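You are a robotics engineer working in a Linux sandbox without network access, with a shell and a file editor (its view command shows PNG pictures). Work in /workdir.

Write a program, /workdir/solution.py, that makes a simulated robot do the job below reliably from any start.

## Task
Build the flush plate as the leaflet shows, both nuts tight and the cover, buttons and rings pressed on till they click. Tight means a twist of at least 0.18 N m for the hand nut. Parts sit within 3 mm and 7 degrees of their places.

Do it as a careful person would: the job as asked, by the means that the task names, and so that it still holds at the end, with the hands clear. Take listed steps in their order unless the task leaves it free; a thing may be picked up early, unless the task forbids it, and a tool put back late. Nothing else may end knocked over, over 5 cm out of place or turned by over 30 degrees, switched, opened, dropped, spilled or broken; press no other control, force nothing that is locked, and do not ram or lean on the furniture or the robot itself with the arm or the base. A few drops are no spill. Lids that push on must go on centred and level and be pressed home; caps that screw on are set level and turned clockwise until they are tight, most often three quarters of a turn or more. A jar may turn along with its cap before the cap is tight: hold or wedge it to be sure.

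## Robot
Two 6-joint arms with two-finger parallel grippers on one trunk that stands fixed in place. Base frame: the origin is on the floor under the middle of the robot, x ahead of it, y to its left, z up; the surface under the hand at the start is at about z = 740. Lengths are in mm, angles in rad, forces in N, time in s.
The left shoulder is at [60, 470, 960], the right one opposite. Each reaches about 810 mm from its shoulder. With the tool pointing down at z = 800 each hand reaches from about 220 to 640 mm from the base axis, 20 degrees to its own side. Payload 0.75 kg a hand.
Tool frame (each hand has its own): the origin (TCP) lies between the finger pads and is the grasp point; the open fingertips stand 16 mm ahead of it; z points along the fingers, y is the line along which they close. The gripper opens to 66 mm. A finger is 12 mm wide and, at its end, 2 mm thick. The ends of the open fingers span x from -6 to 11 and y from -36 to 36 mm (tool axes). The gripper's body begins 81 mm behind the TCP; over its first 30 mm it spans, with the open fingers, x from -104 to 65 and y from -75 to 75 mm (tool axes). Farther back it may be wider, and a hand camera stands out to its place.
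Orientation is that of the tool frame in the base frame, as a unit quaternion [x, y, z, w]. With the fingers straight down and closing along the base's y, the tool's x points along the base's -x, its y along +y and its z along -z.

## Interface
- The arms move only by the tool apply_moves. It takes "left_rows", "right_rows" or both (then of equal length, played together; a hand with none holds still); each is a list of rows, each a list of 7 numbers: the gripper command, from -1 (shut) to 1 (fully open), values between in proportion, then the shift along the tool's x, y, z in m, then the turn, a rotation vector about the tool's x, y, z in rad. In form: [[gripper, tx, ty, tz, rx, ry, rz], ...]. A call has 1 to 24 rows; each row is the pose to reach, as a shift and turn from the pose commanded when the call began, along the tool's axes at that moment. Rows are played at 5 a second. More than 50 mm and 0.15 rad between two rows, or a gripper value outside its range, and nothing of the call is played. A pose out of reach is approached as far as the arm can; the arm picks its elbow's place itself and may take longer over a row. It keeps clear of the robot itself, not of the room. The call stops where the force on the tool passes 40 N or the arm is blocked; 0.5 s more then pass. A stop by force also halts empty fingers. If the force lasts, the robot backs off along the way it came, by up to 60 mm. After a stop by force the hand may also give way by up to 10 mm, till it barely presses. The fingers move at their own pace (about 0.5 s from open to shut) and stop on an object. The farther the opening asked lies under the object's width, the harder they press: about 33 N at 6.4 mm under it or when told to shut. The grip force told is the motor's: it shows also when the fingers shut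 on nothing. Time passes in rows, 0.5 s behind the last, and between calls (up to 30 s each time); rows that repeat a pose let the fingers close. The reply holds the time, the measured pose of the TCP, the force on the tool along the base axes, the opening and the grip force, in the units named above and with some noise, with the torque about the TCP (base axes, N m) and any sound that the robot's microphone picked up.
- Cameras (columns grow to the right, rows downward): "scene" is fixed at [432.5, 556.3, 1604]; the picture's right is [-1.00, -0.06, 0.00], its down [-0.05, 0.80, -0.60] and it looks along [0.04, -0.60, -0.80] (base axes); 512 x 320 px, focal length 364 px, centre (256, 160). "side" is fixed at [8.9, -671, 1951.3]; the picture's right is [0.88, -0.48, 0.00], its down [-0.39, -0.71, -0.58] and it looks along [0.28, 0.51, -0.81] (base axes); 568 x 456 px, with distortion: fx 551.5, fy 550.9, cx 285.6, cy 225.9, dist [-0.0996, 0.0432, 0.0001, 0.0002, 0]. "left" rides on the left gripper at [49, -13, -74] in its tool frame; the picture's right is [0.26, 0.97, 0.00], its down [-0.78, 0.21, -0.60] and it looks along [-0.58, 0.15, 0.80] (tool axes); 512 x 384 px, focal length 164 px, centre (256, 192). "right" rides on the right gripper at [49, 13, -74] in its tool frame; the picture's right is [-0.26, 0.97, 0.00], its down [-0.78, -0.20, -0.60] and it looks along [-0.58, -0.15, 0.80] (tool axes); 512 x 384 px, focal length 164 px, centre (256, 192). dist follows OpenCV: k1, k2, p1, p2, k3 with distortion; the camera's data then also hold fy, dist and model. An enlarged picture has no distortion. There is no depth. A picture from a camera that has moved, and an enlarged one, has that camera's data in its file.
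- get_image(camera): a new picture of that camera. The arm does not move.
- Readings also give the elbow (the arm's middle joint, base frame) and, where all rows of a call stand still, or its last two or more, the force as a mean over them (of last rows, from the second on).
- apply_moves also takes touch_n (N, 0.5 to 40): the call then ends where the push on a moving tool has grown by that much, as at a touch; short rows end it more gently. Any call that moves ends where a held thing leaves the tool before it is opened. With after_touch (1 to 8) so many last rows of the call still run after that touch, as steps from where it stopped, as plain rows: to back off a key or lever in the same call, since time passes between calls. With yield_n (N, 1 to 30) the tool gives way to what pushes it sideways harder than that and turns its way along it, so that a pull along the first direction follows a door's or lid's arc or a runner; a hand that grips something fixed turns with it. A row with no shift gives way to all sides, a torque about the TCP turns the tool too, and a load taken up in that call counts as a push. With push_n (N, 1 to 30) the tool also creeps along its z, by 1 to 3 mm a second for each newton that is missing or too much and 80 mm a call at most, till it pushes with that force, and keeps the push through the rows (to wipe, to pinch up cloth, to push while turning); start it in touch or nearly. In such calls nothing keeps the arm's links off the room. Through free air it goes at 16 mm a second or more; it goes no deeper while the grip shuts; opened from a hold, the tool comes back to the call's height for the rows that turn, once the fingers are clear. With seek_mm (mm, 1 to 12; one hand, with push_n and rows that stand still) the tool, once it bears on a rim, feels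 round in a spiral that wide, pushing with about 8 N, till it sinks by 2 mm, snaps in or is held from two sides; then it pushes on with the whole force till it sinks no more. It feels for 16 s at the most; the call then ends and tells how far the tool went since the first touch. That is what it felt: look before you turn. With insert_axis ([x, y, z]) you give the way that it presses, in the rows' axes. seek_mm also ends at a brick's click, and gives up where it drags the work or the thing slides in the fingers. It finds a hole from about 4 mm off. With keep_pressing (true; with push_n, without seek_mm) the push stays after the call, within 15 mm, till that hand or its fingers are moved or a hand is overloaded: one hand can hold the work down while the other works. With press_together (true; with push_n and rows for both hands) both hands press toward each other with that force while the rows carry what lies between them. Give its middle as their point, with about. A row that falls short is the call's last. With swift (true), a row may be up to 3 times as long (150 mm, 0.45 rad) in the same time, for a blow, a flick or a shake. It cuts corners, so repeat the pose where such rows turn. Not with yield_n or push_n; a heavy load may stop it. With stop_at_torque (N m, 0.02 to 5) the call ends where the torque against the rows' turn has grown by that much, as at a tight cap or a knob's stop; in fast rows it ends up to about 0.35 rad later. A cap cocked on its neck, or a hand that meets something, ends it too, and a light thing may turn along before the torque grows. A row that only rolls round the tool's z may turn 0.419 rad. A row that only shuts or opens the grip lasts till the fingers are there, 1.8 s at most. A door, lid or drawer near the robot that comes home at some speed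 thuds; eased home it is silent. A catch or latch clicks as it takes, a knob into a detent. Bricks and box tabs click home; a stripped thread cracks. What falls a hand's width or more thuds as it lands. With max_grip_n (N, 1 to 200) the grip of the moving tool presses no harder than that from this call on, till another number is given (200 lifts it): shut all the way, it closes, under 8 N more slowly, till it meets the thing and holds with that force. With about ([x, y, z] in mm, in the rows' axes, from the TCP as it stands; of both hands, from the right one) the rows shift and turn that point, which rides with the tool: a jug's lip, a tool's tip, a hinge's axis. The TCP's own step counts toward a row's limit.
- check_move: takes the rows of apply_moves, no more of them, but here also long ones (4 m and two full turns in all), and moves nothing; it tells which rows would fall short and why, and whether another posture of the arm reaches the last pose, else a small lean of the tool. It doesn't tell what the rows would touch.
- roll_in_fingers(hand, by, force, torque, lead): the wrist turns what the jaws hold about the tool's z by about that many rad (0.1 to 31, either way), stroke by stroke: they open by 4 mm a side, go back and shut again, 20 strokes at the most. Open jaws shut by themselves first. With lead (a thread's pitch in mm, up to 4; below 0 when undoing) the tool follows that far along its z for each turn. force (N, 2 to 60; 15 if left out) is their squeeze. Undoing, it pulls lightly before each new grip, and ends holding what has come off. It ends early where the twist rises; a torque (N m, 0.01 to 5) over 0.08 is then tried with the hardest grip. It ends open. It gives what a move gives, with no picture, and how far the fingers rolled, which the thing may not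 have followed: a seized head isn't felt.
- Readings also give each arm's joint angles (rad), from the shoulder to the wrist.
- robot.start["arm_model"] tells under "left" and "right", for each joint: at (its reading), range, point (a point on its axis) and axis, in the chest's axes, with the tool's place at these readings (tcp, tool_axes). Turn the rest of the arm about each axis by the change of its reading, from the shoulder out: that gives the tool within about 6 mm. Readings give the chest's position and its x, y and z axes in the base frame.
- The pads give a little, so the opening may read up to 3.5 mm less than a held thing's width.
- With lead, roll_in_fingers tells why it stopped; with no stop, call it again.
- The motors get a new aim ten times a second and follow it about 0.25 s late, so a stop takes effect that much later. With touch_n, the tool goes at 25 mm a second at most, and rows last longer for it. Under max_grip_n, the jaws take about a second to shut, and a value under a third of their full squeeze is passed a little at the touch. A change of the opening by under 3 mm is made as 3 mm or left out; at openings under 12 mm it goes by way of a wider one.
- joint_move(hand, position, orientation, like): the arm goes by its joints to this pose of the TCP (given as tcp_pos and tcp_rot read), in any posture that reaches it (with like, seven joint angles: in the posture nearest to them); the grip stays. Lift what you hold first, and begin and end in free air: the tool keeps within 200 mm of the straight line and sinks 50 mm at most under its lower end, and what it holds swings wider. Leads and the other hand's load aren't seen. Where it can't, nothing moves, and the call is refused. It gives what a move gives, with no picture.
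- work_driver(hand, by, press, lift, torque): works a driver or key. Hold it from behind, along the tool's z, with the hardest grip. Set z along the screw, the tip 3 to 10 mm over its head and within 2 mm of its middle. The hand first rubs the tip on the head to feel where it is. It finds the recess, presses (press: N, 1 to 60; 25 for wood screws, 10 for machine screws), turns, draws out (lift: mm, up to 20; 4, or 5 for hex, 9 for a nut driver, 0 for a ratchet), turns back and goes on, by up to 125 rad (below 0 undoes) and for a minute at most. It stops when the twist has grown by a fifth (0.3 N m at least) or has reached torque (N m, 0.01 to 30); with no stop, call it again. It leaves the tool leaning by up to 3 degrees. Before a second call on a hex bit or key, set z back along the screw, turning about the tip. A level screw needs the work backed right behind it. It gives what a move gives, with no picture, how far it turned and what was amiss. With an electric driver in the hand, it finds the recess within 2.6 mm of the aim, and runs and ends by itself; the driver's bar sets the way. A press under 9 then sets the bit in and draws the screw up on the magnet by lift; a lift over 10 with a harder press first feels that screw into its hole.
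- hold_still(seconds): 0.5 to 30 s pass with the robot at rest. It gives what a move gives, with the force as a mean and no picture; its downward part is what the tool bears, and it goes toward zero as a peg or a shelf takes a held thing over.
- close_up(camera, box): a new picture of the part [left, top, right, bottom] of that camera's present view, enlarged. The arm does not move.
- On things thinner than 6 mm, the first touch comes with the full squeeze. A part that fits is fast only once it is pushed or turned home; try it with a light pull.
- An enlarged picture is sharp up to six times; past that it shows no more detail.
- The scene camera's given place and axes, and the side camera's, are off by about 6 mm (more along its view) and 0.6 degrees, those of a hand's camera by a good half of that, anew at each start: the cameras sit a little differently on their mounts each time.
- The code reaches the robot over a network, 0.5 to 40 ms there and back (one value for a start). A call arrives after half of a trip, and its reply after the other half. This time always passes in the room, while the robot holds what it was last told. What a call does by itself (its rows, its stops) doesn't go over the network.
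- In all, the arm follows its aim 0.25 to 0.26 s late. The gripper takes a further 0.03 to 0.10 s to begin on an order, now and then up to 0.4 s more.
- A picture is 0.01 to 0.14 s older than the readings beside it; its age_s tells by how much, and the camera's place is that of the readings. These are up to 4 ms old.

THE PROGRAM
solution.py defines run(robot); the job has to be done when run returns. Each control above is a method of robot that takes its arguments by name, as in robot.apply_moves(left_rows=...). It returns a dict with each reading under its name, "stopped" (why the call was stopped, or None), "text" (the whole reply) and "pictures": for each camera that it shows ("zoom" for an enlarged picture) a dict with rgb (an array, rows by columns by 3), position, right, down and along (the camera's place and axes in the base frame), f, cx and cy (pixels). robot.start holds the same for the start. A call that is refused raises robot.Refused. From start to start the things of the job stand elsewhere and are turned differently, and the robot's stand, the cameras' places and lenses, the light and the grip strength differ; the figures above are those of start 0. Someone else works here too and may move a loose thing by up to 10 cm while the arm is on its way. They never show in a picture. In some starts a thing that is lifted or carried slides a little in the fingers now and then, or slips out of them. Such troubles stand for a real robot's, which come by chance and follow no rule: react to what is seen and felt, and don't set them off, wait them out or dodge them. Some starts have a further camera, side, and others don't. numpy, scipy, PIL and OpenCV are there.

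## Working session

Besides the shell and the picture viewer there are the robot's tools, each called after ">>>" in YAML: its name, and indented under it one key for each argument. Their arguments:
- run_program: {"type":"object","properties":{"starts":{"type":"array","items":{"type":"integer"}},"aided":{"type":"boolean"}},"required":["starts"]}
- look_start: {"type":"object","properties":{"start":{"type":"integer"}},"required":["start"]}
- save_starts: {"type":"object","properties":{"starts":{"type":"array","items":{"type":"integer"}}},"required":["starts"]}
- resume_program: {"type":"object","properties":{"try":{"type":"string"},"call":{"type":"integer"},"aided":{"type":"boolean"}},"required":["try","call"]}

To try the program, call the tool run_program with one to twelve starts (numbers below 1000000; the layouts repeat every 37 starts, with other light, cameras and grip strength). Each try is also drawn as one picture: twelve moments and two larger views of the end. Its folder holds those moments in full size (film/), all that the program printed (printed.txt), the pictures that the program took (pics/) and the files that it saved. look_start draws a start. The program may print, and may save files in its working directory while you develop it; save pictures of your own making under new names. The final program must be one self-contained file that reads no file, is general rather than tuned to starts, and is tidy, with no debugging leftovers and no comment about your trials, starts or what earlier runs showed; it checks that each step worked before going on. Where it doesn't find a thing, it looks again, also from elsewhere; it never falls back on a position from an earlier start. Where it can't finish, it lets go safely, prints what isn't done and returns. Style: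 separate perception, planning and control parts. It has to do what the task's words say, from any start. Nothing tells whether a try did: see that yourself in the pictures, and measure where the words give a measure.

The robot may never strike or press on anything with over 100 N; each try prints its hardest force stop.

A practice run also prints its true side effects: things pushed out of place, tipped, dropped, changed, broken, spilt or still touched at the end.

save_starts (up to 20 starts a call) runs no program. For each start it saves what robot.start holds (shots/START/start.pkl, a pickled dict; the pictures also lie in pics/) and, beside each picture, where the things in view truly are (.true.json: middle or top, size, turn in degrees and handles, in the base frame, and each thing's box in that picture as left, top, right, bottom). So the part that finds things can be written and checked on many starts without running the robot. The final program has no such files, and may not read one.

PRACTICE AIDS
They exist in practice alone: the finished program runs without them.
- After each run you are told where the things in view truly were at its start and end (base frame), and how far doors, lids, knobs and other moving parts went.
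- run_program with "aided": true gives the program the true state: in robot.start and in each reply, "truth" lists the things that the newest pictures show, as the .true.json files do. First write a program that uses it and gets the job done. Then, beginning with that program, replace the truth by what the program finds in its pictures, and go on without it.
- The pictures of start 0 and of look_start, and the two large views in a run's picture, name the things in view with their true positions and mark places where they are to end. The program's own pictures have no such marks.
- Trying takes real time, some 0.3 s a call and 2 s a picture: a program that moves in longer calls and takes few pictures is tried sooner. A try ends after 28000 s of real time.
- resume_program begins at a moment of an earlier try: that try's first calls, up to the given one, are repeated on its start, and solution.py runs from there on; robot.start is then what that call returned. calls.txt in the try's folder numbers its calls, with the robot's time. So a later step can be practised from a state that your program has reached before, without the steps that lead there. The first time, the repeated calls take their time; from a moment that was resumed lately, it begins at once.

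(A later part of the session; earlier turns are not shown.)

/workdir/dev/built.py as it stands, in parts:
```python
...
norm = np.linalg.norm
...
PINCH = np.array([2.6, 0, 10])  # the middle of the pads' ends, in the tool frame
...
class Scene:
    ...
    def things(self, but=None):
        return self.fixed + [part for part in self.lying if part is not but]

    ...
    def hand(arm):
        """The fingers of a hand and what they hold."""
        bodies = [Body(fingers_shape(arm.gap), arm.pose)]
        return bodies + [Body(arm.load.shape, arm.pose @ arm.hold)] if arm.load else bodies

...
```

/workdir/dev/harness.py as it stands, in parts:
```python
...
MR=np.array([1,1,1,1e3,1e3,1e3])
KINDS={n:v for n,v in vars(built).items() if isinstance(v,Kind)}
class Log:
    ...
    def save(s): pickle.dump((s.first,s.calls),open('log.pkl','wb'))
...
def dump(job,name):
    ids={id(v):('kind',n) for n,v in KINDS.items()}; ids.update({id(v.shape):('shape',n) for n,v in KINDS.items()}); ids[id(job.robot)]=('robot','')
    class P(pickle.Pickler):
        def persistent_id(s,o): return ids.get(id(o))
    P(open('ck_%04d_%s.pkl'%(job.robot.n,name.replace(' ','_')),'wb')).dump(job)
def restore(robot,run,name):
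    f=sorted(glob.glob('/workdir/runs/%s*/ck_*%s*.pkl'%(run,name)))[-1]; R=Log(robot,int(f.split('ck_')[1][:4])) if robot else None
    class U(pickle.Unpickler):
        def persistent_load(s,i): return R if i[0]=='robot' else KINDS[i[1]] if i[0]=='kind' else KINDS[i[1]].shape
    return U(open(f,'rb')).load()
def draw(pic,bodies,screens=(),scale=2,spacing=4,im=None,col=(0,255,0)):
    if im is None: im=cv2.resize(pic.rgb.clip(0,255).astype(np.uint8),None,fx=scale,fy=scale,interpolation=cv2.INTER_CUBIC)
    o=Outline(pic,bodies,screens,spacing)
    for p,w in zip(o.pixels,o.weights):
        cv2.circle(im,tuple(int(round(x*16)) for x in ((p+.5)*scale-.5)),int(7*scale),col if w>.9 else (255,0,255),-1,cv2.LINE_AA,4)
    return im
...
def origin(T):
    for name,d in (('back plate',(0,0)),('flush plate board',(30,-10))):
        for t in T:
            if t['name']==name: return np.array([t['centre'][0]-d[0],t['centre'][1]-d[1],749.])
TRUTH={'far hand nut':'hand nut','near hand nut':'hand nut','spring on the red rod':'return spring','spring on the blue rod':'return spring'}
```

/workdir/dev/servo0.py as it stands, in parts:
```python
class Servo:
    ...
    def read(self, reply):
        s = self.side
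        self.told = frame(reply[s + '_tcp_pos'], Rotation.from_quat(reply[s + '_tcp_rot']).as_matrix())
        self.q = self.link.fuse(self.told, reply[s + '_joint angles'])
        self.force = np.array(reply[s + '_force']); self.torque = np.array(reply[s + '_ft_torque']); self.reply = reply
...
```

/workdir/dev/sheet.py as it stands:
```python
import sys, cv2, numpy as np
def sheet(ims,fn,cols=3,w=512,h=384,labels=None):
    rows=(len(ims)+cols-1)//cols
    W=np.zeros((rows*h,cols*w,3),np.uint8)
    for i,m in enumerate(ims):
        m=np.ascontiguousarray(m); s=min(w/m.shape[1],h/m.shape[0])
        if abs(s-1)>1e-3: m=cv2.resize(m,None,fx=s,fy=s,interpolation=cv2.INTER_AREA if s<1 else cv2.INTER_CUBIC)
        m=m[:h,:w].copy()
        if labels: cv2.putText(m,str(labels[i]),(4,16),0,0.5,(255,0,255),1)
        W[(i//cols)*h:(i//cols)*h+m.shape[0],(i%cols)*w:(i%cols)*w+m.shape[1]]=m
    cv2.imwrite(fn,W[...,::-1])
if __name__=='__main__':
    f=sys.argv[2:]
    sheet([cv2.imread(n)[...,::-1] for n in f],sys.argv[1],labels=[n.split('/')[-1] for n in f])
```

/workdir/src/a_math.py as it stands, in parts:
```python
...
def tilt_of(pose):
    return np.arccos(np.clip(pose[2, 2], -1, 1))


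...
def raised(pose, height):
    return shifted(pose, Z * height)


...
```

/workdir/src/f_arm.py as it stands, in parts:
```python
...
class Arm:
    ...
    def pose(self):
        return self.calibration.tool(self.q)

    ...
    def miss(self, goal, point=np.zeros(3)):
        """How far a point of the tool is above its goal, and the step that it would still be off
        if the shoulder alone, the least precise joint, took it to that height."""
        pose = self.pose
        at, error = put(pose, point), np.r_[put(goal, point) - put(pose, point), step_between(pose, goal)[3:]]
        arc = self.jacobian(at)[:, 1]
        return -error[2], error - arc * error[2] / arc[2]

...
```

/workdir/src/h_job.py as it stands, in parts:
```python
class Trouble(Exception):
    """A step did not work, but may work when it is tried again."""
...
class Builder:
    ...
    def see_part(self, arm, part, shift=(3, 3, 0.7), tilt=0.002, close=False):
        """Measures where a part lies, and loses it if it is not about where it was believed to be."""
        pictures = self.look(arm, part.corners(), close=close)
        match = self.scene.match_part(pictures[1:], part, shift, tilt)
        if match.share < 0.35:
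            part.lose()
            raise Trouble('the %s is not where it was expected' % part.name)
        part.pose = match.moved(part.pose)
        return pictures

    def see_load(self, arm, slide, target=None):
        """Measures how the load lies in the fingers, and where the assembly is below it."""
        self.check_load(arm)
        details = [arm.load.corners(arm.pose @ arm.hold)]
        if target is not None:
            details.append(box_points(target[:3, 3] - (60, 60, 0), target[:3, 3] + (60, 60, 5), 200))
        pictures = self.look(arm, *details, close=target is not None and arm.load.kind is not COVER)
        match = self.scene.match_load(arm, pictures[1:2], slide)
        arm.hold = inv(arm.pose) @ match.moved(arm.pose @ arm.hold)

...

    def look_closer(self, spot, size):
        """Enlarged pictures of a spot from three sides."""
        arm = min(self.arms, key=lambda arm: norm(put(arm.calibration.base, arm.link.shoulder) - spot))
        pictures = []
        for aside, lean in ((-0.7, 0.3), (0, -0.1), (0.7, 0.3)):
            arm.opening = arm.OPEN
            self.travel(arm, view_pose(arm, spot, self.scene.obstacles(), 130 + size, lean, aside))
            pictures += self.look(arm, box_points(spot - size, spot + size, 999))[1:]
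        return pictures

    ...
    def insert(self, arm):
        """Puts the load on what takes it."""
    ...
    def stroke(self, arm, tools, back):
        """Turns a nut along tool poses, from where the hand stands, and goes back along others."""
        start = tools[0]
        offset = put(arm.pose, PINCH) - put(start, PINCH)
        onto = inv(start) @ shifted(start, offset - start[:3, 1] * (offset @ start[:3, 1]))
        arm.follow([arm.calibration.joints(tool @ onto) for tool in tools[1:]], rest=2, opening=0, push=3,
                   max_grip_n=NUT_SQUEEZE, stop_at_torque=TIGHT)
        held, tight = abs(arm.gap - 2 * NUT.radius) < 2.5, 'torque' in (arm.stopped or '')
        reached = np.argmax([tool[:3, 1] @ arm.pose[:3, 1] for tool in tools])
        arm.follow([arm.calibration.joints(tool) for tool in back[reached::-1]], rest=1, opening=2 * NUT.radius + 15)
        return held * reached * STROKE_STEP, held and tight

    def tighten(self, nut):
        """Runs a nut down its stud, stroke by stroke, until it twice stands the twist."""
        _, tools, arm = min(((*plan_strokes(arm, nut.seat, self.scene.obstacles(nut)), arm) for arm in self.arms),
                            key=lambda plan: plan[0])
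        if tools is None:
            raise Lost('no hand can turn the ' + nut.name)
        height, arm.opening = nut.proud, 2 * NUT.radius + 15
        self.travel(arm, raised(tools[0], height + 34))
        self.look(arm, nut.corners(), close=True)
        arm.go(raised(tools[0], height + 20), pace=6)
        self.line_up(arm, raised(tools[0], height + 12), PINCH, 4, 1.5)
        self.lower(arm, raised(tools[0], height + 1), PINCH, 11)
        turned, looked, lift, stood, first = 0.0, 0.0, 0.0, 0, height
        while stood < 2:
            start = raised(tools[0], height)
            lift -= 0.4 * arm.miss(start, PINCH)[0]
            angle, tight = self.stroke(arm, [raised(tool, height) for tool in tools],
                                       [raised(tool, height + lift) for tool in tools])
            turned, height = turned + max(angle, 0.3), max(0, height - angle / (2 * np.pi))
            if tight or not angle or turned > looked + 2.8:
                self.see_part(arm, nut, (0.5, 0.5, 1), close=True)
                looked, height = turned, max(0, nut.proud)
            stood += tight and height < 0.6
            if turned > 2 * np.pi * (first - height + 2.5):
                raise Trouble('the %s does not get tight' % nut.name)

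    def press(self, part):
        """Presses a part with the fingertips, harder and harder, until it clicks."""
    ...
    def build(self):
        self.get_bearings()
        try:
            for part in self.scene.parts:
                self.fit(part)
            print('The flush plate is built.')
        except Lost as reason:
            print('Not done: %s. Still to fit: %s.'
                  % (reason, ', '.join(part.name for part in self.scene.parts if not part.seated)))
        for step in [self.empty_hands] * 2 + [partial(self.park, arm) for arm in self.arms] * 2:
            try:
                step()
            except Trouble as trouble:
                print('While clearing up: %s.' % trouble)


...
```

```bash
cd /workdir && cat src/f_arm.py; echo ------; cat dev/job.py; echo ------; cat dev/harness.py; echo -----; cat dev/build.py; echo ----; cat solution.py
```

```text
# ======================================================================================
# Control
# ======================================================================================

class Arm:
    """One arm with its hand and camera. Poses are true poses of the tool in the work frame."""

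    SAG = np.array([0, 10, 0, 0, 0, 0]) / 1000  # how far a joint gives under the arm's weight
    PLAY = np.array([2.0, 15.5, 2.8, 2, 1.5, 2.5]) / 1000  # how far a joint's order leads before it moves
    STEP = np.array([0.5, 0.5, 0.8, 1.2, 1.2, 1.5]) / 1000  # the least turn that is worth an order
    STIFFNESS = np.array([43, 265, 227, 78, 37, 10.4]) * 1000  # N mm per rad
    OPEN = 66.0

    def __init__(self, robot, side):
        self.robot, self.side, start = robot, side, robot.start
        model, chest = start['arm_model'][side], np.round(np.array(start['chest position']) / 5) * 5
        self.link = Linkage(model, chest)
        self.aim = self.link.forward(self.link.inverse(frame(model['tcp'] + chest, np.transpose(model['tool_axes']))))
        self.blank = Picture(start['pictures'][side])
        self.told_mount = inv(self.aim) @ self.blank.told
        self.clicks, self.wood = 0, None
        self._read(start)
        self.order, self.slack, self.opening = self.q, self.SAG, self.OPEN
        self.calibration, self.load, self.hold, self.parked = None, None, None, False

    def _read(self, reply):
        side = self.side
        self.told = frame(reply[side + '_tcp_pos'], Rotation.from_quat(reply[side + '_tcp_rot']).as_matrix())
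        self.q = self.link.fuse(self.told, reply[side + '_joint angles'])
        self.force, self.torque = np.array(reply[side + '_force']), np.array(reply[side + '_ft_torque'])
        self.gap, self.squeeze = reply[side + '_finger_gap'], reply[side + '_grip_force']
        self.stopped = reply.get('stopped')
        self.clicks += 'snap' in (reply.get('heard') or '')

    @property
    def pose(self):
        return self.calibration.tool(self.q)

    def send(self, orders, **options):
        """Plays joint orders, a row each or more. Tells whether they ran to their end."""
        poses, last = [], self.aim
        for order in orders:
            step = step_between(last, self.link.forward(np.clip(order, self.link.low + 0.01, self.link.high - 0.01)))
            count = int(max(norm(step[:3]) / 48, norm(step[3:]) / 0.145)) + 1
            poses += [nudged(last, step * (k + 1) / count) for k in range(count)]
            last = poses[-1]
        for first in range(0, len(poses), 24):
            steps = [inv(self.aim) @ pose for pose in poses[first:first + 24]]
            rows = [[float(v) for v in (2 * self.opening / self.OPEN - 1, *s[:3, 3] / 1000, *turn_of(s[:3, :3]))]
                    for s in steps]
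            self._read(self.robot.apply_moves(**{self.side + '_rows': rows}, **options))
            self.aim, self.order = poses[first + len(rows) - 1], np.clip(orders[-1], self.link.low + 0.01, self.link.high - 0.01)
            if self.stopped:
                self.aim, self.order, self.slack = self.told, self.q, self.SAG
                return False
        return True

    def follow(self, postures, rest=0, opening=None, afresh=True, push=0.0, **options):
        """Goes through joint postures, and takes up each joint's play where it turns round.

        With an opening, the fingers move first. With a push, they press down on what they hold.
        Unless it starts afresh, the orders keep what they lead the joints by."""
        start, orders = self.q, []
        if afresh:
            self.slack = np.clip(self.order - start + self.SAG, -self.PLAY, self.PLAY)
        if opening is not None:
            self.opening, orders = opening, [self.order]
        first = start - self.SAG + self.slack if afresh else self.order
        at, order, slack = start, first + self.lean(push, PINCH), self.slack
        for posture in postures:
            moves = np.abs(posture - at) > self.STEP
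            taut = np.where(moves, np.sign(posture - at) * self.PLAY, slack)
            order = order + moves * (posture - at) + taut - slack
            at, slack = np.where(moves, posture, at), taut
            orders.append(order)
        if not self.send(orders + orders[-1:] * rest, **options):
            return False
        felt = np.clip(self.slack + (self.order - first) - (self.q - start), -self.PLAY, self.PLAY)
        self.slack = np.where(np.abs(at - start) > 0.015, slack, felt)
        return True

    def postures(self, goals, pace):
        """Postures along straight lines through the goals, about `pace` mm apart."""
        last, postures = self.pose, []
        for goal in goals:
            step = step_between(last, goal)
            count = int(max(norm(step[:3]), 300 * norm(step[3:])) / pace) + 1
            postures += [self.calibration.joints(nudged(last, step * (k + 1) / count), 1) for k in range(count)]
            last = goal
        return postures

    def go(self, *goals, pace=28, **options):
        return self.follow(self.postures(goals, pace), **options)

    def set_gap(self, opening, **options):
        self.opening = float(np.clip(opening, 0, self.OPEN))
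        self.send([self.order] * 3, **options)

    def miss(self, goal, point=np.zeros(3)):
        """How far a point of the tool is above its goal, and the step that it would still be off
        if the shoulder alone, the least precise joint, took it to that height."""
        pose = self.pose
        at, error = put(pose, point), np.r_[put(goal, point) - put(pose, point), step_between(pose, goal)[3:]]
        arc = self.jacobian(at)[:, 1]
        return -error[2], error - arc * error[2] / arc[2]

    def jacobian(self, at):
        base = self.calibration.base
        true = self.q + self.calibration.values[4:10]
        return np.kron(np.eye(2), base[:3, :3]) @ self.link.jacobian(true, put(inv(base), at))

    def trim(self, goal, point, drop=0.0, gain=0.8, onward=0.0):
        """Corrects part of what the tool is off its goal, and lowers it along the shoulder's arc.
        The other joints also make up for a goal that sinks onward."""
        error, jacobian = self.miss(goal, point)[1], self.jacobian(put(self.pose, point))
        ahead = self.miss(raised(goal, -onward), point)[1] - error
        error[3:] -= np.clip(error[3:], (-0.008, -0.008, 0), (0.008, 0.008, 0))
        change = np.linalg.solve(jacobian, gain * error + ahead)
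        change[1] -= drop / jacobian[2, 1]
        if drop >= 0 and -0.012 < change[1] < 0:
            change[1] = 0
        return self.follow([self.q + change / 2, self.q + change], afresh=False)

    def lean(self, force, point):
        """What the orders must lead by for a point of the tool to press down with a force."""
        return -force * self.jacobian(put(self.pose, point))[2] / self.STIFFNESS

    def bear(self, postures, force, point, **options):
        """Goes through postures while a point of the tool presses down."""
        self.slack = self.PLAY * (0, 1, 0, 0, 0, 0)
        lead = self.slack - self.SAG + self.lean(1, point) * np.reshape(force, (-1, 1))
        return self.send(list(np.array(postures) + lead), **options)

    def rub(self, goal, point, width, force=3.0):
        """Slides a point of the tool in a spiral round its goal, under a light push."""
        jacobian = self.jacobian(put(goal, point))
        across = unit(jacobian[:3, 0])  # the waist is soft, so friction takes more of this way
        rows, offsets = 18, []
        for k in range(rows):
            radius = width * min(1, (k + 2) / (rows - 4))
            offsets.append(np.cross(across, Z) * radius * np.cos(k) + across * (radius + 2.5) * np.sin(k))
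        middle = self.calibration.joints(goal)
        return self.bear([middle + np.linalg.solve(jacobian, np.r_[offset, 0, 0, 0])
                          for offset in [0 * Z, *offsets, 0 * Z, 0 * Z]], force, point)

    def snap(self, around=None):
        """A picture of the hand camera, or an enlarged one that holds the given points."""
        if around is None:
            return self._placed(self.robot.get_image(camera=self.side)['pictures'][self.side])
        wide = self.blank
        wide.pose = self.calibration.camera(self.q)
        pixels = np.clip(wide.project(around)[0], 0, wide.size)
        half = wide.size / 2 * np.clip(((np.ptp(pixels, axis=0) + 12) / wide.size).max(), 1 / 6, 0.9)
        middle = np.clip((pixels.min(0) + pixels.max(0)) / 2, half, wide.size - half)
        return self._placed(self._enlarged(middle - half, middle + half))

    def mosaic(self):
        """The camera's whole view, put together from its enlarged quarters at one exposure."""
        whole, half = self.snap().rgb, self.blank.size // 2
        tiles = {(i, j): self._enlarged(half * (i, j), half * (i + 1, j + 1)) for i in (0, 1) for j in (0, 1)}
        for (i, j), tile in tiles.items():
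            quarter = whole[j * half[1]:(j + 1) * half[1], i * half[0]:(i + 1) * half[0]]
            tiles[i, j] = dict(tile, rgb=tile['rgb'] * (quarter.mean((0, 1)) / tile['rgb'].mean((0, 1))))
        return self._placed(dict(tiles[0, 0], rgb=np.vstack([np.hstack([tiles[i, j]['rgb'] for i in (0, 1)])
                                                             for j in (0, 1)])))

    def _enlarged(self, low, high):
        return self.robot.close_up(camera=self.side, box=[int(round(v)) for v in (*low, *high)])['pictures']['zoom']

    def _placed(self, data):
        picture = Picture(data)
        self.q = self.link.inverse(picture.told @ inv(self.told_mount))
        picture.pose = self.calibration.camera(self.q)
        return picture
------
"""dev wrappers: prints, pictures, truth"""
from harness import *
import functools
B=Builder
def say(s,*a): print('[%d]'%s.robot.n,*a)
def from_truth(s,T,parts):
    T=list(T)
    for p in parts:
        c=[t for t in T if t['name']==TRUTH.get(p.name,p.name)]
        if p.pose is not None: c.sort(key=lambda t:norm(t['centre'][:2]-s.o[:2]-p.pose[:2,3]))
        if not c: print('no truth for',p.name); continue
        t=c[0]; T.remove(t)
        p.pose=level(t['centre'][0]-s.o[0],t['centre'][1]-s.o[1],t['foot_top_z'][0]-749,0 if p.kind.round else np.radians(t['yaw']+90))
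def tell(s,p,at=None):
    if not hasattr(s.robot,'last_truth') or not hasattr(s,'o'): return
    c=[t for t in s.robot.last_truth if t['name']==TRUTH.get(p.name,p.name)]; at=p.seat[:3,3] if at is None else at
    if c:
        t=min(c,key=lambda t:norm(t['centre']-s.o-at)); print('     truth',p.name,t['centre']-s.o,t['yaw'],t['tilt'],np.array(t['foot_top_z'])-749)
def show(s,a,pic,tag,extra=()):
    im=draw(pic,s.scene.things()+s.scene.hand(a)+list(extra),scale=2,spacing=6)
    cv2.imwrite('v%04d_%s.jpg'%(s.robot.n,tag),im[...,::-1])
def state(s,a,tag=''):
    if a.load: P=a.pose@a.hold; say(s,'   ',tag,P[:3,3]-np.r_[a.load.seat[:2,3],0],'axis',P[:2,2]*1e3,'F',a.force)
    else: say(s,'   ',tag,put(a.pose,PINCH),'F',a.force)
def wrapm(cls,name):
    def deco(f):
        orig=getattr(cls,name)
        setattr(cls,name,lambda s,*a,**k:f(orig,s,*a,**k))
    return deco
NOW={}
@wrapm(Arm,'_read')
def _(o,s,r):
    o(s,r)
    if r.get('stopped'): print('   STOP',r['stopped'])
    if r.get('heard'): print('   HEARD',repr(r['heard']))
@wrapm(Scene,'locate')
def _(o,s,a,pics,close=False):
    m=o(s,a,pics,close); NOW['pics']=pics
    if m.share<.5 or norm(m.step[:3])>3 or close: print('      locate',a.side,m.step*MR,'share %.2f n %d'%(m.share,m.count))
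    return m
@wrapm(B,'see_part')
def _(o,s,a,p,*r,**k):
    m=o(s,a,p,*r,**k); say(s,'  part',p.name,m.step*MR,'share %.2f n %d'%(m.share,m.count),p.pose[:3,3]); show(s,a,NOW['pics'][1],'part'); return m
@wrapm(B,'see_load')
def _(o,s,a,*r,**k):
    m=o(s,a,*r,**k); A=np.kron(np.eye(2),a.pose[:3,:3]); P=a.pose@a.hold
    say(s,'  held',A.T@m.step*MR,'share %.2f n %d'%(m.share,m.count),'at',P[:3,3],'axis',P[:2,2]*1e3); show(s,a,NOW['pics'][1],'held'); return m
@wrapm(B,'line_up')
def _(o,s,a,g,pt,*r,**k):
    n=s.robot.n; o(s,a,g,pt,*r,**k); h,e=a.miss(g,pt); say(s,'    up %d h %.1f'%(s.robot.n-n,h),e*MR)
@wrapm(B,'lower')
def _(o,s,a,g,pt,*r,**k):
    n=s.robot.n; h=o(s,a,g,pt,*r,**k); say(s,'    low %d h %.1f'%(s.robot.n-n,h),a.miss(raised(g,h),pt)[1]*MR,'Fz',a.force[2]); return h
@wrapm(Arm,'rub')
def _(o,s,g,pt,w,*r,**k):
    x=o(s,g,pt,w,*r,**k); print('        rub',w,'h %.1f'%s.miss(g,pt)[0],'Fz',s.force[2]); return x
@wrapm(B,'take')
def _(o,s,p,m):
    say(s,'TAKE',p.name,m.arm.side,'tilt',round(np.degrees(m.grip.tilt)),'w',m.grip.width,'cost %.1f'%m.cost); o(s,p,m); say(s,'  gap',m.arm.gap,m.arm.squeeze)
def fresh(s):
    for p,q in zip(s.scene.parts,parts_list()): p.seat,p.entry,p.rest=q.seat,q.entry,q.rest
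def begin(robot):
    s=B(Log(robot)); s.o=origin(robot.start['truth']); from_truth(s,robot.start['truth'],s.scene.parts); s.get_bearings(); return s
def byname(s): return {p.name:p for p in s.scene.parts}
------
"""dev harness: logging, checkpoints, resume"""
import sys,pickle,os,time,io,json,glob
sys.path.insert(0,'/workdir/dev')
import built
from built import *
from sheet import sheet
np.set_printoptions(precision=2,suppress=True,linewidth=200)
MR=np.array([1,1,1,1e3,1e3,1e3])
KINDS={n:v for n,v in vars(built).items() if isinstance(v,Kind)}
class Log:
    def __init__(s,robot,first=0):
        s._r=robot; s.start=robot.start; s.Refused=robot.Refused; s.calls=[('start',{},robot.start,None)]; s.first=first; s.tag=None; s.truth={}; s._t(robot.start)
    def _t(s,r):
        if r.get('truth'): s.last_truth=r['truth']
    @property
    def n(s): return s.first+len(s.calls)-1
    def __getattr__(s,k):
        f=getattr(s._r,k)
        def g(**kw):
            r=f(**kw); s._t(r); c=dict(r)
            if c.get('pictures'):
                c['pictures']={n:dict(p,rgb=cv2.imencode('.jpg',p['rgb'],[1,97])[1]) for n,p in c['pictures'].items()}
            s.calls.append((k,kw,c,s.tag)); return r
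        return g
    def save(s): pickle.dump((s.first,s.calls),open('log.pkl','wb'))
def load_log(run):
    first,calls=pickle.load(open(glob.glob('/workdir/runs/%s*/log.pkl'%run)[0],'rb'))
    for c in calls[1:]:
        for p in (c[2].get('pictures') or {}).values(): p['rgb']=cv2.imdecode(p['rgb'],1)
    return first,calls
def dump(job,name):
    ids={id(v):('kind',n) for n,v in KINDS.items()}; ids.update({id(v.shape):('shape',n) for n,v in KINDS.items()}); ids[id(job.robot)]=('robot','')
    class P(pickle.Pickler):
        def persistent_id(s,o): return ids.get(id(o))
    P(open('ck_%04d_%s.pkl'%(job.robot.n,name.replace(' ','_')),'wb')).dump(job)
def restore(robot,run,name):
    f=sorted(glob.glob('/workdir/runs/%s*/ck_*%s*.pkl'%(run,name)))[-1]; R=Log(robot,int(f.split('ck_')[1][:4])) if robot else None
    class U(pickle.Unpickler):
        def persistent_load(s,i): return R if i[0]=='robot' else KINDS[i[1]] if i[0]=='kind' else KINDS[i[1]].shape
    return U(open(f,'rb')).load()
def draw(pic,bodies,screens=(),scale=2,spacing=4,im=None,col=(0,255,0)):
    if im is None: im=cv2.resize(pic.rgb.clip(0,255).astype(np.uint8),None,fx=scale,fy=scale,interpolation=cv2.INTER_CUBIC)
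    o=Outline(pic,bodies,screens,spacing)
    for p,w in zip(o.pixels,o.weights):
        cv2.circle(im,tuple(int(round(x*16)) for x in ((p+.5)*scale-.5)),int(7*scale),col if w>.9 else (255,0,255),-1,cv2.LINE_AA,4)
    return im
def shot(n):
    s=pickle.load(open('/workdir/shots/%d/start.pkl'%n,'rb')); T=list({(t['name'],tuple(t['centre'])):t for f in glob.glob('/workdir/shots/%d/pics/*.true.json'%n) for t in json.load(open(f))['things']}.values())
    return s,T
def origin(T):
    for name,d in (('back plate',(0,0)),('flush plate board',(30,-10))):
        for t in T:
            if t['name']==name: return np.array([t['centre'][0]-d[0],t['centre'][1]-d[1],749.])
TRUTH={'far hand nut':'hand nut','near hand nut':'hand nut','spring on the red rod':'return spring','spring on the blue rod':'return spring'}
-----
"""concatenate src into dev/built.py ; with argument 'final' also into solution.py"""
import glob,sys
s=''.join(open(f).read() for f in sorted(glob.glob('/workdir/src/*.py')))
open('/workdir/dev/built.py','w').write(s)
if 'final' in sys.argv: open('/workdir/solution.py','w').write(s)
----
import sys; sys.path.insert(0,'/workdir/dev')
from job import *
def run(robot):
    s=B(Log(robot)); s.o=origin(robot.start['truth']); sys.stdout=open("o.txt","w"); s.get_bearings(); views=s.survey()
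    T={}
    for c in s.robot.calls:
        for t in c[2].get('truth') or []: T[t['name'],tuple(t['centre'])]=t
    out=[(dict(told=p.told,pose=p.pose,focal=p.focal,centre=p.centre,jpg=cv2.imencode('.jpg',p.rgb.clip(0,255).astype(np.uint8),[1,97])[1]),h[0].pose) for p,h in views]
    pickle.dump((out,list(T.values()),s.o),open('survey.pkl','wb'))
    sheet([draw(p,s.scene.fixed+h,scale=1,spacing=8) for p,h in views],'survey.jpg',cols=3,w=640,h=480)
```

```bash
cd /workdir && python - <<'E'
import re
p='src/h_job.py'; s=open(p).read()
s=s.replace("""                raise Trouble('the %s does not get tight' % nut.name)
""","""                raise Trouble('the %s does not get tight' % nut.name)
        arm.go(raised(arm.pose, 30), pace=6)
""")
open(p,'w').write(s)
E
cat > dev/job.py <<'E'
"""dev wrappers: prints, pictures, truth"""
from harness import *
import functools,traceback
B=Builder
NOW={'show':True}
def say(s,*a): print('[%d]'%s.robot.n,*a)
def tell(s,p,at=None):
    if not hasattr(s.robot,'last_truth') or getattr(s,'o',None) is None: return
    c=[t for t in s.robot.last_truth if t['name']==TRUTH.get(p.name,p.name)]; at=p.seat[:3,3] if at is None else at
    if c:
        t=min(c,key=lambda t:norm(t['centre']-s.o-at)); print('     truth',p.name,t['centre']-s.o,'yaw',t['yaw'],'tilt',t['tilt'],np.array(t['foot_top_z'])-749)
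def show(s,a,pic,tag,extra=()):
    if not NOW['show']: return
    im=draw(pic,s.scene.things()+s.scene.hand(a)+list(extra),scale=1.5 if pic.size[0]<700 else 1,spacing=6,im=None if pic.size[0]>=700 else None) if 0 else draw(pic,s.scene.things()+s.scene.hand(a)+list(extra),scale=2 if pic.size[0]<700 else 1,spacing=6)
    cv2.imwrite('v%04d_%s.jpg'%(s.robot.n,tag),im[...,::-1])
def wrapm(cls,name):
    def deco(f):
        orig=getattr(cls,name)
        setattr(cls,name,lambda s,*a,**k:f(orig,s,*a,**k))
    return deco
@wrapm(Arm,'_read')
def _(o,s,r):
    o(s,r)
    if r.get('stopped'): print('   STOP',r['stopped'],'F',s.force,'T',s.torque)
    if r.get('heard'): print('   HEARD',repr(r['heard']))
@wrapm(Scene,'locate')
def _(o,s,a,pics,close=False):
    m=o(s,a,pics,close); NOW['pics']=pics
    if m.share<.5 or norm(m.step[:3])>3 or close: print('      locate',a.side,m.step*MR,'share %.2f n %d'%(m.share,m.count))
    return m
@wrapm(Scene,'match_part')
def _(o,s,pics,p,*r,**k):
    m=o(s,pics,p,*r,**k); NOW['m']=m; return m
@wrapm(Scene,'match_load')
def _(o,s,*r,**k):
    m=o(s,*r,**k); NOW['m']=m; return m
@wrapm(Scene,'search')
def _(o,s,pics,kind,toppled=False,*r,**k):
    t=time.process_time(); f=o(s,pics,kind,toppled,*r,**k)
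    print('    search',[n for n,v in KINDS.items() if v is kind][0],'toppled' if toppled else '','%.1fs'%(time.process_time()-t),' | '.join('%.2f %s t%.0f'%(e,np.round(p[:3,3]).astype(int),np.degrees(tilt_of(p))) for e,p in f[:3])); return f
@wrapm(Part,'lose')
def _(o,s,*r): print('   LOSE',s.name); o(s,*r)
@wrapm(B,'see_part')
def _(o,s,a,p,*r,**k):
    try: return o(s,a,p,*r,**k)
    finally:
        m=NOW['m']; say(s,'  part',p.name,m.step*MR,'share %.2f n %d'%(m.share,m.count),None if p.pose is None else p.pose[:3,3]); show(s,a,NOW['pics'][1],'part')
        if p.pose is not None: tell(s,p,p.pose[:3,3])
@wrapm(B,'see_load')
def _(o,s,a,*r,**k):
    o(s,a,*r,**k); m=NOW['m']; A=np.kron(np.eye(2),a.pose[:3,:3]); P=a.pose@a.hold
    say(s,'  held',A.T@m.step*MR,'share %.2f n %d'%(m.share,m.count),'at',P[:3,3],'axis',P[:2,2]*1e3,'gap',a.gap); show(s,a,NOW['pics'][1],'held')
@wrapm(B,'line_up')
def _(o,s,a,g,pt,*r,**k):
    n=s.robot.n; o(s,a,g,pt,*r,**k); h,e=a.miss(g,pt); say(s,'    up %d h %.1f'%(s.robot.n-n,h),e*MR)
@wrapm(B,'lower')
def _(o,s,a,g,pt,*r,**k):
    n=s.robot.n; h=o(s,a,g,pt,*r,**k); say(s,'    low %d h %.1f'%(s.robot.n-n,h),a.miss(raised(g,h),pt)[1]*MR,'Fz',a.force[2]); return h
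@wrapm(Arm,'rub')
def _(o,s,g,pt,w,*r,**k):
    x=o(s,g,pt,w,*r,**k); print('        rub',w,'h %.1f'%s.miss(g,pt)[0],'Fz',s.force[2]); return x
@wrapm(B,'take')
def _(o,s,p,m):
    say(s,'TAKE',p.name,m.arm.side,'tilt',round(np.degrees(m.grip.tilt)),'w',m.grip.width,'cost %.1f'%m.cost,'from',p.pose[:3,3],'to',m.place[:3,3]); o(s,p,m)
@wrapm(B,'stroke')
def _(o,s,a,tools,back):
    r=o(s,a,tools,back); c=[c for c in s.robot.calls[-4:] if 'stop_at_torque' in c[1]][-1][2]
    say(s,'    stroke %.2f'%r[0],r[1],'gap',c[a.side+'_finger_gap'],'Tz',c[a.side+'_ft_torque'][2],'Fz',c[a.side+'_force'][2],'back',a.miss(back[0],PINCH)[0].round(1)); return r
@wrapm(B,'tighten')
def _(o,s,n):
    dump(s,'tighten '+n.name); say(s,'TIGHTEN',n.name)
    if NOW.get('skip'): return
    o(s,n)
@wrapm(B,'press')
def _(o,s,p): say(s,'PRESS',p.name); o(s,p)
@wrapm(B,'survey')
def _(o,s,*a):
    say(s,'SURVEY',*a); pics=o(s,*a)
    if pics and NOW['show']: sheet([draw(p,s.scene.things(),scale=1,spacing=8) for p in pics],'v%04d_survey.jpg'%s.robot.n,cols=3,w=640,h=480)
    return pics
@wrapm(B,'look_closer')
def _(o,s,*a):
    say(s,'CLOSER',*a); pics=o(s,*a)
    if NOW['show']: sheet([draw(p,s.scene.things(),scale=1,spacing=8) for p in pics],'v%04d_closer.jpg'%s.robot.n,cols=3,w=512,h=384)
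    return pics
@wrapm(B,'fit')
def _(o,s,p):
    if p.seated: return
    if NOW.get('until')==p.name: raise KeyboardInterrupt
    dump(s,'fit '+p.name); say(s,'FIT',p.name,'cpu %.0f'%time.process_time(),time.strftime('%H:%M:%S'),'clock',s.robot.calls[-1][2].get('clock')); o(s,p)
def byname(s): return {p.name:p for p in s.scene.parts}
def go(robot,run=None,ck=None,first=None,**opt):
    NOW.update(opt); out=sys.stdout; sys.stdout=open('o.txt','w',buffering=1)
    if run:
        s=restore(robot,run,ck); s.get_bearings=lambda:None; B.get_bearings=lambda s:None; del s.get_bearings
    else:
        s=B(Log(robot)); s.o=origin(robot.start['truth']) if robot.start.get('truth') else None
    try:
        if first: first(s)
        s.build()
    except KeyboardInterrupt: pass
    except Exception: traceback.print_exc(file=sys.stdout); traceback.print_exc(file=out)
    s.robot.save(); sys.stdout.flush(); sys.stdout=out
    print(''.join(l for l in open('o.txt') if any(k in l for k in ('Trying','Not done','is built','While','LOSE','HEARD \'th','HEARD \'cr'))),'calls',s.robot.n)
E
cat > solution.py <<'E'
import sys; sys.path.insert(0,'/workdir/dev')
from job import *
def run(robot): go(robot)
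E
python dev/build.py && cd dev && python -c "import job"
```

```text
(no output)
```

>>> run_program:
  starts: [0]
  aided: true

```text
start 0: the program ran to its end; ended at 1085 s after 771 calls; force stops 0; side effects: none; picture: runs/035_start0/film.png
truly, at the start (base frame, mm): cross brace middle [607.0, 205.0, 764.0], turned -90.0 degrees; red push rod middle [332.0, 282.0, 766.0], turned 106.0 degrees; return spring middle [508.0, 207.0, 756.0], turned 100.0 degrees; blue push rod middle [313.0, 41.0, 766.0], turned 135.0 degrees; return spring middle [397.0, 259.0, 756.0], turned -23.0 degrees; hand nut middle [460.0, 227.0, 757.0], turned 3.0 degrees; large flush button middle [347.0, -109.0, 761.0], turned 161.0 degrees; hand nut middle [335.0, 102.0, 757.0], turned -98.0 degrees; small flush button middle [329.0, -274.0, 761.0], turned 102.0 degrees; cover plate middle [496.0, -269.0, 767.0], turned -90.0 degrees; large trim ring middle [517.0, 130.0, 754.0], turned -90.0 degrees; small trim ring middle [363.0, -188.0, 754.0], turned 165.0 degrees; back plate middle [472.0, -35.0, 769.0], turned -90.0 degrees; flush plate leaflet middle [633.0, -105.0, 897.0], turned -90.0 degrees; flush plate board middle [502.0, -45.0, 749.0], turned -90.0 degrees; guest soap middle [385.0, -430.0, 751.0], turned -90.0 degrees
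truly, at the end (base frame, mm): cross brace middle [470.0, -35.0, 762.0], turned -90.0 degrees; red push rod middle [470.0, 7.0, 774.0], turned 81.0 degrees; blue push rod middle [470.0, -78.0, 774.0], turned 129.0 degrees; return spring middle [470.0, -77.0, 774.0], turned 48.0 degrees; hand nut middle [428.0, -36.0, 775.0], turned -51.0 degrees; large flush button middle [470.0, 7.0, 793.0], turned 168.0 degrees; hand nut middle [512.0, -36.0, 775.0], turned -144.0 degrees; small flush button middle [470.0, -78.0, 793.0], turned 124.0 degrees; cover plate middle [470.0, -36.0, 777.0], turned -90.0 degrees; large trim ring middle [470.0, 6.0, 796.0], turned -90.0 degrees; small trim ring middle [471.0, -78.0, 796.0], turned 167.0 degrees; guest soap middle [385.0, -430.0, 751.0], turned -90.0 degrees; lip balm tin middle [468.0, -430.0, 750.0], turned -90.0 degrees; green guest tray left front ear middle [372.0, -558.0, 741.0], turned to -0.0 degrees (shut 90.0, open 0.0); green guest tray left inner wall middle [448.0, -512.0, 741.0], turned to -0.0 degrees (shut 90.0, open 0.0); green guest tray left wall top middle [448.0, -535.0, 741.0], turned to -0.0 degrees (shut 90.0, open 0.0)
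truly, parts that move: green guest tray left inner wall turns from 90 (shut) to 0 (open) degrees: -0 at the start, -0 to -0 on the way, -0 at the end; green guest tray left front ear turns from 90 (shut) to 0 (open) degrees: -0 at the start, -0 to -0 on the way, -0 at the end; green guest tray left wall top turns from 90 (shut) to 0 (open) degrees: -0 at the start, -0 to -0 on the way, -0 at the end
Trying again: the right arm did not get through: stopped in row 10 (right hand): the held thing left the tool; the commanded pose is now the measured one.
   LOSE small trim ring
[714] CLOSER [-26.65 -75.74  51.73] 58.65
The flush plate is built.
 calls 771
```

```bash
cd /workdir && grep -v "locate" runs/035_start0/o.txt | cut -c1-190 | head -150
```

```text
[0] FIT cross brace cpu 1 02:40:30 clock 0.0
[0] SURVEY 0
    search COVER  7.2s 0.77 [  24 -234    0] t0 | 0.56 [  24 -234    0] t0
    search BRACE  1.2s 0.78 [136 241  10] t0 | 0.40 [144 243   5] t6
    search LARGE_RING  2.5s 0.75 [ 45 165   0] t0 | 0.22 [-108 -154    1] t0
    search SMALL_RING  2.2s 0.56 [-109 -153    0] t0
    search LARGE_BUTTON  1.4s 0.82 [-125  -74    0] t0 | 0.22 [-150 -238    0] t0
    search SMALL_BUTTON  1.5s 0.65 [-143 -239    0] t0 | 0.21 [-17 261   0] t0 | 0.17 [-134  139    0] t0
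    search NUT  1.5s 0.72 [-12 262   1] t0 | 0.66 [-137  137    0] t0
    search NUT  1.5s 0.66 [-137  137    0] t0
    search SPRING  1.6s 0.75 [ 36 243   0] t0 | 0.51 [-75 295   0] t0 | 0.24 [-136  319   -1] t0
    search SPRING  1.6s 0.51 [-75 295   0] t0 | 0.24 [-136  319   -1] t0
    search RED_ROD  1.0s 0.85 [-139  318    0] t0
    search BLUE_ROD  1.1s 0.81 [-159   76    0] t0
[49] TAKE cross brace left tilt 25 w 26 cost 2.2 from [135.51 240.53   9.72] to [ 0.  0. 10.]
[53]   part cross brace [-0.42  1.26 -2.28  0.17  2.13  1.53] share 0.78 n 462 [135.09 241.79   7.43]
     truth cross brace [135. 240.  15.] yaw -90.0 tilt 0 [10. 20.]
[55]     up 1 h 3.5 [ 0.8   0.98  0.    4.21 -9.11  1.17]
[58]     low 3 h -0.2 [ 0.79 -1.08  0.    4.31 -3.79 -6.42] Fz 3.5
[62]   held [-0.43  0.    0.23  3.85  1.59 18.74] share 0.89 n 207 at [133.14 242.31  28.99] axis [14.73  1.81] gap 25.2
[65]   held [ 0.04 -0.02 -0.05  0.4   1.29 -0.93] share 0.86 n 208 at [ 2.14  0.22 62.44] axis [ 6.17 -4.44] gap 25.2
[67]     up 1 h 2.5 [ 0.59 -0.6   0.   -6.26 -7.95 -1.97]
[70]   held [-0.01  0.03  0.01  0.7   0.03 -0.59] share 0.87 n 206 at [-0.29  0.23 35.18] axis [ 7.16 -3.24] gap 25.2
[70]     up 0 h 1.1 [ 0.43 -0.49  0.   -4.74 -7.96 -3.88]
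[73]     low 3 h 10.0 [ 0.35 -1.13  0.   -7.99 -5.76 -0.03] Fz 5.5
        rub 1.5 h -8.3 Fz 0.2
[77]     low 3 h 1.1 [ -0.21  -0.84   0.   -14.92  -5.75  -1.69] Fz 3.6
[82]   part cross brace [  0.42   0.07  -1.45 -10.05  -5.18   2.55] share 0.80 n 503 [0.62 0.5  7.46]
     truth cross brace [-1.  1. 13.] yaw -90.0 tilt 0 [ 8. 18.]
[82] FIT far hand nut cpu 29 02:41:40 clock None
[82] TAKE far hand nut right tilt 25 w 27.2 cost 0.5 from [-137.01  137.28    0.33] to [42.  0. 26.]
[88]   part far hand nut [ 2.05 -0.51 -0.74 -0.43  0.16  0.  ] share 0.76 n 408 [-134.96  136.77   -0.41]
     truth far hand nut [-137.  137.    8.] yaw -98.0 tilt 0 [ 0. 17.]
[90]     up 1 h 5.7 [-0.75  0.32  0.   11.47 -2.71  0.74]
[94]     low 4 h -0.4 [-0.53 -0.66  0.    2.69  1.2  -0.07] Fz 2.7
[98]   held [-0.47 -0.11 -0.03 -0.57  0.76  0.15] share 0.74 n 363 at [-135.1   136.     22.74] axis [-1.22  5.44] gap 26.4
[101]   held [-0.02 -0.02  0.03  1.11 -0.67 -0.53] share 0.73 n 363 at [42.97 -2.62 62.94] axis [ 6.47 -0.55] gap 26.4
[103]     up 1 h 5.2 [  1.22   0.64   0.    11.24 -14.61   0.73]
[106]   held [ 0.02  0.01 -0.03 -0.17  0.43  0.08] share 0.74 n 363 at [41.05  0.35 39.51] axis [7.68 6.39] gap 26.4
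[107]     up 1 h 6.7 [-0.5   0.44 -0.   12.07 -8.05  4.61]
[110]     low 3 h 8.4 [-1.17 -1.01  0.    0.94  2.69 -6.67] Fz 6.2
        rub 1.5 h -5.7 Fz 0.2
[114]     low 3 h -0.1 [-0.19  0.84  0.    8.12 -7.66  2.94] Fz 3.3
[119]   part far hand nut [ 0.02 -0.47  0.21 -0.31  4.99  0.  ] share 0.74 n 415 [41.98 -0.48 24.21]
     truth far hand nut [41. -1. 32.] yaw -112.0 tilt 0 [24. 41.]
[119] TIGHTEN far hand nut
[124]     up 1 h 2.4 [  0.59   0.16   0.     6.66 -12.54   4.84]
[126]     low 2 h 0.8 [  0.21   0.57   0.    13.01 -12.71  -0.71] Fz 3.0
[128]     stroke 1.49 False gap 26.8 Tz 0.06 Fz 4.3 back -1.4
[130]     stroke 1.49 False gap 26.8 Tz 0.11 Fz 7.1 back -1.4
[132]   part far hand nut [ 0.01  0.09 -0.24 -0.57 -0.28  0.  ] share 0.81 n 377 [42.   -0.39 23.97]
     truth far hand nut [41. -1. 32.] yaw 75.0 tilt 0 [23. 40.]
[134]     stroke 1.49 False gap 26.8 Tz 0.13 Fz 5.0 back -1.9
[136]     stroke 1.49 False gap 26.4 Tz 0.09 Fz 6.1 back -1.8
[138]   part far hand nut [ 0.08  0.18 -0.61 -0.43 -0.23  0.  ] share 0.74 n 377 [42.07 -0.22 23.36]
     truth far hand nut [41. -1. 31.] yaw -95.0 tilt 0 [23. 40.]
[140]     stroke 1.49 False gap 26.4 Tz 0.12 Fz 5.1 back -1.8
[142]     stroke 1.49 False gap 26.4 Tz 0.07 Fz 5.8 back -2.1
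[144]   part far hand nut [-0.1  -0.03 -0.49 -0.43 -0.23  0.  ] share 0.85 n 377 [41.98 -0.26 22.87]
     truth far hand nut [41. -1. 31.] yaw 93.0 tilt 0 [23. 40.]
[146]     stroke 1.49 False gap 26.8 Tz 0.15 Fz 4.7 back -1.5
[148]     stroke 1.49 False gap 26.8 Tz 0.1 Fz 5.0 back -1.2
[150]   part far hand nut [-0.    0.06 -0.49 -0.2  -0.24  0.  ] share 0.74 n 377 [41.98 -0.2  22.38]
     truth far hand nut [41. -1. 31.] yaw -78.0 tilt 0 [22. 39.]
[152]     stroke 1.49 False gap 26.8 Tz 0.08 Fz 4.5 back -2.0
[154]     stroke 1.49 False gap 26.4 Tz 0.11 Fz 5.9 back -1.6
[156]   part far hand nut [ 0.07 -0.08 -0.54 -0.36 -0.08  0.  ] share 0.79 n 377 [42.05 -0.28 21.84]
     truth far hand nut [41. -1. 30.] yaw 111.0 tilt 0 [22. 39.]
[158]     stroke 1.49 False gap 26.4 Tz 0.12 Fz 5.5 back -1.4
[160]     stroke 1.49 False gap 26.4 Tz 0.07 Fz 5.6 back -1.5
[162]   part far hand nut [ 0.01  0.07 -0.38 -0.13 -0.22  0.  ] share 0.72 n 377 [42.06 -0.21 21.46]
     truth far hand nut [41. -1. 30.] yaw -60.0 tilt 0 [21. 38.]
[164]     stroke 1.49 False gap 26.8 Tz 0.11 Fz 5.5 back -1.8
[166]     stroke 1.49 False gap 26.8 Tz 0.12 Fz 6.6 back -1.7
[168]   part far hand nut [-0.07  0.03 -0.47 -0.1  -0.12  0.  ] share 0.76 n 381 [42.   -0.19 20.99]
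     truth far hand nut [41. -1. 29.] yaw 128.0 tilt 0 [21. 38.]
[170]     stroke 1.49 False gap 26.8 Tz 0.14 Fz 5.4 back -1.7
[172]     stroke 1.49 False gap 26.8 Tz 0.0 Fz 6.7 back -1.4
[174]   part far hand nut [ 0.01 -0.13 -0.57  0.03 -0.28  0.  ] share 0.79 n 374 [42.01 -0.31 20.42]
     truth far hand nut [41. -1. 29.] yaw -44.0 tilt 0 [20. 37.]
[176]     stroke 1.49 False gap 26.4 Tz 0.06 Fz 4.5 back -1.6
[178]     stroke 1.49 False gap 26.4 Tz 0.15 Fz 6.8 back -1.9
[180]   part far hand nut [ 0.08  0.09 -0.56  0.03 -0.13  0.  ] share 0.71 n 379 [42.09 -0.22 19.86]
     truth far hand nut [41. -1. 28.] yaw 146.0 tilt 0 [20. 37.]
[182]     stroke 1.49 False gap 26.4 Tz 0.08 Fz 6.1 back -1.7
[184]     stroke 1.49 False gap 26.4 Tz 0.11 Fz 5.8 back -1.7
[186]   part far hand nut [-0.02 -0.01 -0.48 -0.2  -0.1   0.  ] share 0.81 n 377 [42.07 -0.23 19.38]
     truth far hand nut [41. -1. 28.] yaw -27.0 tilt 0 [19. 36.]
[188]     stroke 1.49 False gap 26.8 Tz 0.09 Fz 5.8 back -1.9
[190]     stroke 1.49 False gap 26.8 Tz 0.12 Fz 6.0 back -1.9
[192]   part far hand nut [ 0.03  0.03 -0.42  0.12 -0.15  0.  ] share 0.72 n 377 [42.1  -0.2  18.96]
     truth far hand nut [41. -1. 27.] yaw 161.0 tilt 0 [19. 36.]
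[194]     stroke 1.49 False gap 26.8 Tz 0.09 Fz 7.1 back -1.8
[196]     stroke 1.49 False gap 26.4 Tz 0.1 Fz 7.4 back -1.6
[198]   part far hand nut [ 0.07  0.01 -0.38 -0.15 -0.11  0.  ] share 0.80 n 378 [42.17 -0.19 18.58]
     truth far hand nut [41. -1. 27.] yaw -9.0 tilt 0 [18. 35.]
[200]     stroke 1.49 False gap 26.4 Tz 0.07 Fz 6.7 back -2.3
   STOP stopped in row 8 (right hand): the torque grew by the amount asked; the commanded pose is now the measured one F [3.8 4.4 0.7] T [-0.39  0.03 -0.29]
[202]     stroke 0.81 True gap 26.4 Tz -0.29 Fz 0.7 back 1.9
[204]   part far hand nut [-0.15  0.   -0.45  0.17 -0.08 -0.  ] share 0.77 n 373 [42.02 -0.19 18.13]
     truth far hand nut [41. -1. 26.] yaw -141.0 tilt 0 [18. 35.]
   STOP stopped in row 5 (right hand): the torque grew by the amount asked; the commanded pose is now the measured one F [-9.5 -7.2 -0.6] T [ 0.01 -0.31 -0.35]
[206]     stroke 0.27 True gap 26.4 Tz -0.35 Fz -0.6 back 0.7
[208]   part far hand nut [ 0.16  0.22  0.02 -0.11 -0.05  0.  ] share 0.79 n 376 [42.18  0.03 18.16]
     truth far hand nut [41.  0. 26.] yaw -144.0 tilt 0 [18. 35.]
[209] FIT near hand nut cpu 37 02:45:09 clock 370.1
[209] TAKE near hand nut left tilt 20 w 27.2 cost 0.4 from [-12.   262.38   0.51] to [-42.   0.  26.]
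[214]   part near hand nut [-0.06  0.14  0.2   0.03  0.04 -0.  ] share 0.84 n 433 [-12.07 262.52   0.72]
     truth near hand nut [-12. 262.   8.] yaw 3.0 tilt 0 [ 0. 17.]
[217]     up 2 h 1.9 [  1.4   -0.03   0.    -2.85 -14.27   5.82]
[220]     low 3 h 0.4 [-1.2  -0.28  0.   -3.79  0.86 -2.26] Fz 4.0
[224]   held [ 0.88  0.06  0.16 -4.29  4.75  1.59] share 0.84 n 340 at [-12.47 261.42  27.14] axis [3.24 0.08] gap 26.4
[227]   held [ 0.06 -0.01 -0.08 -0.25  0.7   0.08] share 0.89 n 339 at [-43.99   0.99  59.56] axis [  8.7  -12.27] gap 26.4
[229]     up 1 h 3.0 [  0.56  -1.28   0.   -14.98  -9.04  -0.22]
[232]   held [ 0.01 -0.01 -0.04  0.65 -1.26 -0.25] share 0.91 n 339 at [-41.24  -0.08  37.23] axis [ 7.4  -8.46] gap 26.4
[232]     up 0 h 3.1 [ -0.24  -0.63   0.   -12.5  -10.38   0.  ]
[233]     low 1 h 9.3 [-0.89  0.39  0.   -1.77 -5.22 -0.07] Fz 5.4
        rub 1.5 h -9.3 Fz -0.2
[234]     low 0 h 0.0 [  1.16  -1.87   0.   -14.48  -5.72   0.21] Fz -0.2
[239]   part near hand nut [ 0.06  0.46  0.38 -1.53 -1.54  0.  ] share 0.85 n 417 [-41.93   0.44  24.38]
     truth near hand nut [-43.   0.  32.] yaw -28.0 tilt 0 [24. 41.]
[239] TIGHTEN near hand nut
[248]     up 2 h 6.7 [ 0.86 -0.88  0.   10.32 -0.69 -0.7 ]
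[251]     low 3 h -1.9 [ 1.96  1.82  0.   17.24 -8.99  4.52] Fz 2.6
[255]     stroke 3.24 False gap 26.8 Tz 0.0 Fz -4.1 back 0.3
[257]   part near hand nut [ 0.07 -0.61 -0.61  0.12  0.33 -0.  ] share 0.81 n 420 [-41.86  -0.17  23.78]
     truth near hand nut [-43.  -1.  32.] yaw 147.0 tilt 0 [23. 40.]
[261]     stroke 3.24 False gap 26.4 Tz 0.01 Fz 0.2 back 0.1
[263]   part near hand nut [ 0.03 -0.01 -0.54  0.04  0.2  -0.  ] share 0.81 n 420 [-41.83  -0.18  23.24]
     truth near hand nut [-43.  -1.  31.] yaw -39.0 tilt 0 [23. 40.]
[267]     stroke 3.24 False gap 26.4 Tz -0.02 Fz 0.4 back 0.0
[269]   part near hand nut [-0.08  0.07 -0.58  0.06  0.18 -0.  ] share 0.82 n 420 [-41.92  -0.11  22.66]
     truth near hand nut [-43.  -1.  31.] yaw 136.0 tilt 0 [22. 39.]
[273]     stroke 3.24 False gap 26.4 Tz 0.03 Fz -0.5 back -0.2
[275]   part near hand nut [-0.02 -0.01 -0.41  0.1   0.24 -0.  ] share 0.82 n 421 [-41.94  -0.11  22.25]
     truth near hand nut [-43.  -1.  30.] yaw -48.0 tilt 0 [22. 39.]
[279]     stroke 3.24 False gap 26.8 Tz 0.05 Fz 0.0 back -0.2
[281]   part near hand nut [ 0.03  0.05 -0.52  0.01  0.12 -0.  ] share 0.80 n 420 [-41.91  -0.06  21.73]
     truth near hand nut [-43.  -1.  30.] yaw 127.0 tilt 0 [21. 38.]
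[285]     stroke 3.24 False gap 26.8 Tz 0.02 Fz -0.8 back -0.3
[287]   part near hand nut [ 0.03 -0.06 -0.52  0.02  0.09 -0.  ] share 0.82 n 421 [-41.89  -0.12  21.21]
     truth near hand nut [-43.  -1.  29.] yaw -59.0 tilt 0 [21. 38.]
[291]     stroke 3.24 False gap 26.4 Tz 0.07 Fz 0.2 back 0.7
[293]   part near hand nut [-0.02  0.03 -0.58 -0.01  0.1  -0.  ] share 0.82 n 420 [-41.91  -0.09  20.62]
     truth near hand nut [-43.  -1.  29.] yaw 115.0 tilt 0 [20. 37.]
[297]     stroke 3.24 False gap 26.4 Tz 0.06 Fz -0.1 back 0.1
[299]   part near hand nut [ 0.   -0.04 -0.45 -0.04  0.2  -0.  ] share 0.78 n 420 [-41.91  -0.12  20.17]
     truth near hand nut [-43.  -1.  28.] yaw -71.0 tilt 0 [20. 37.]
[303]     stroke 3.24 False gap 26.4 Tz 0.04 Fz 0.4 back -0.3
[305]   part near hand nut [-0.03  0.04 -0.56  0.08  0.2  -0.  ] share 0.81 n 421 [-41.94  -0.09  19.61]
```

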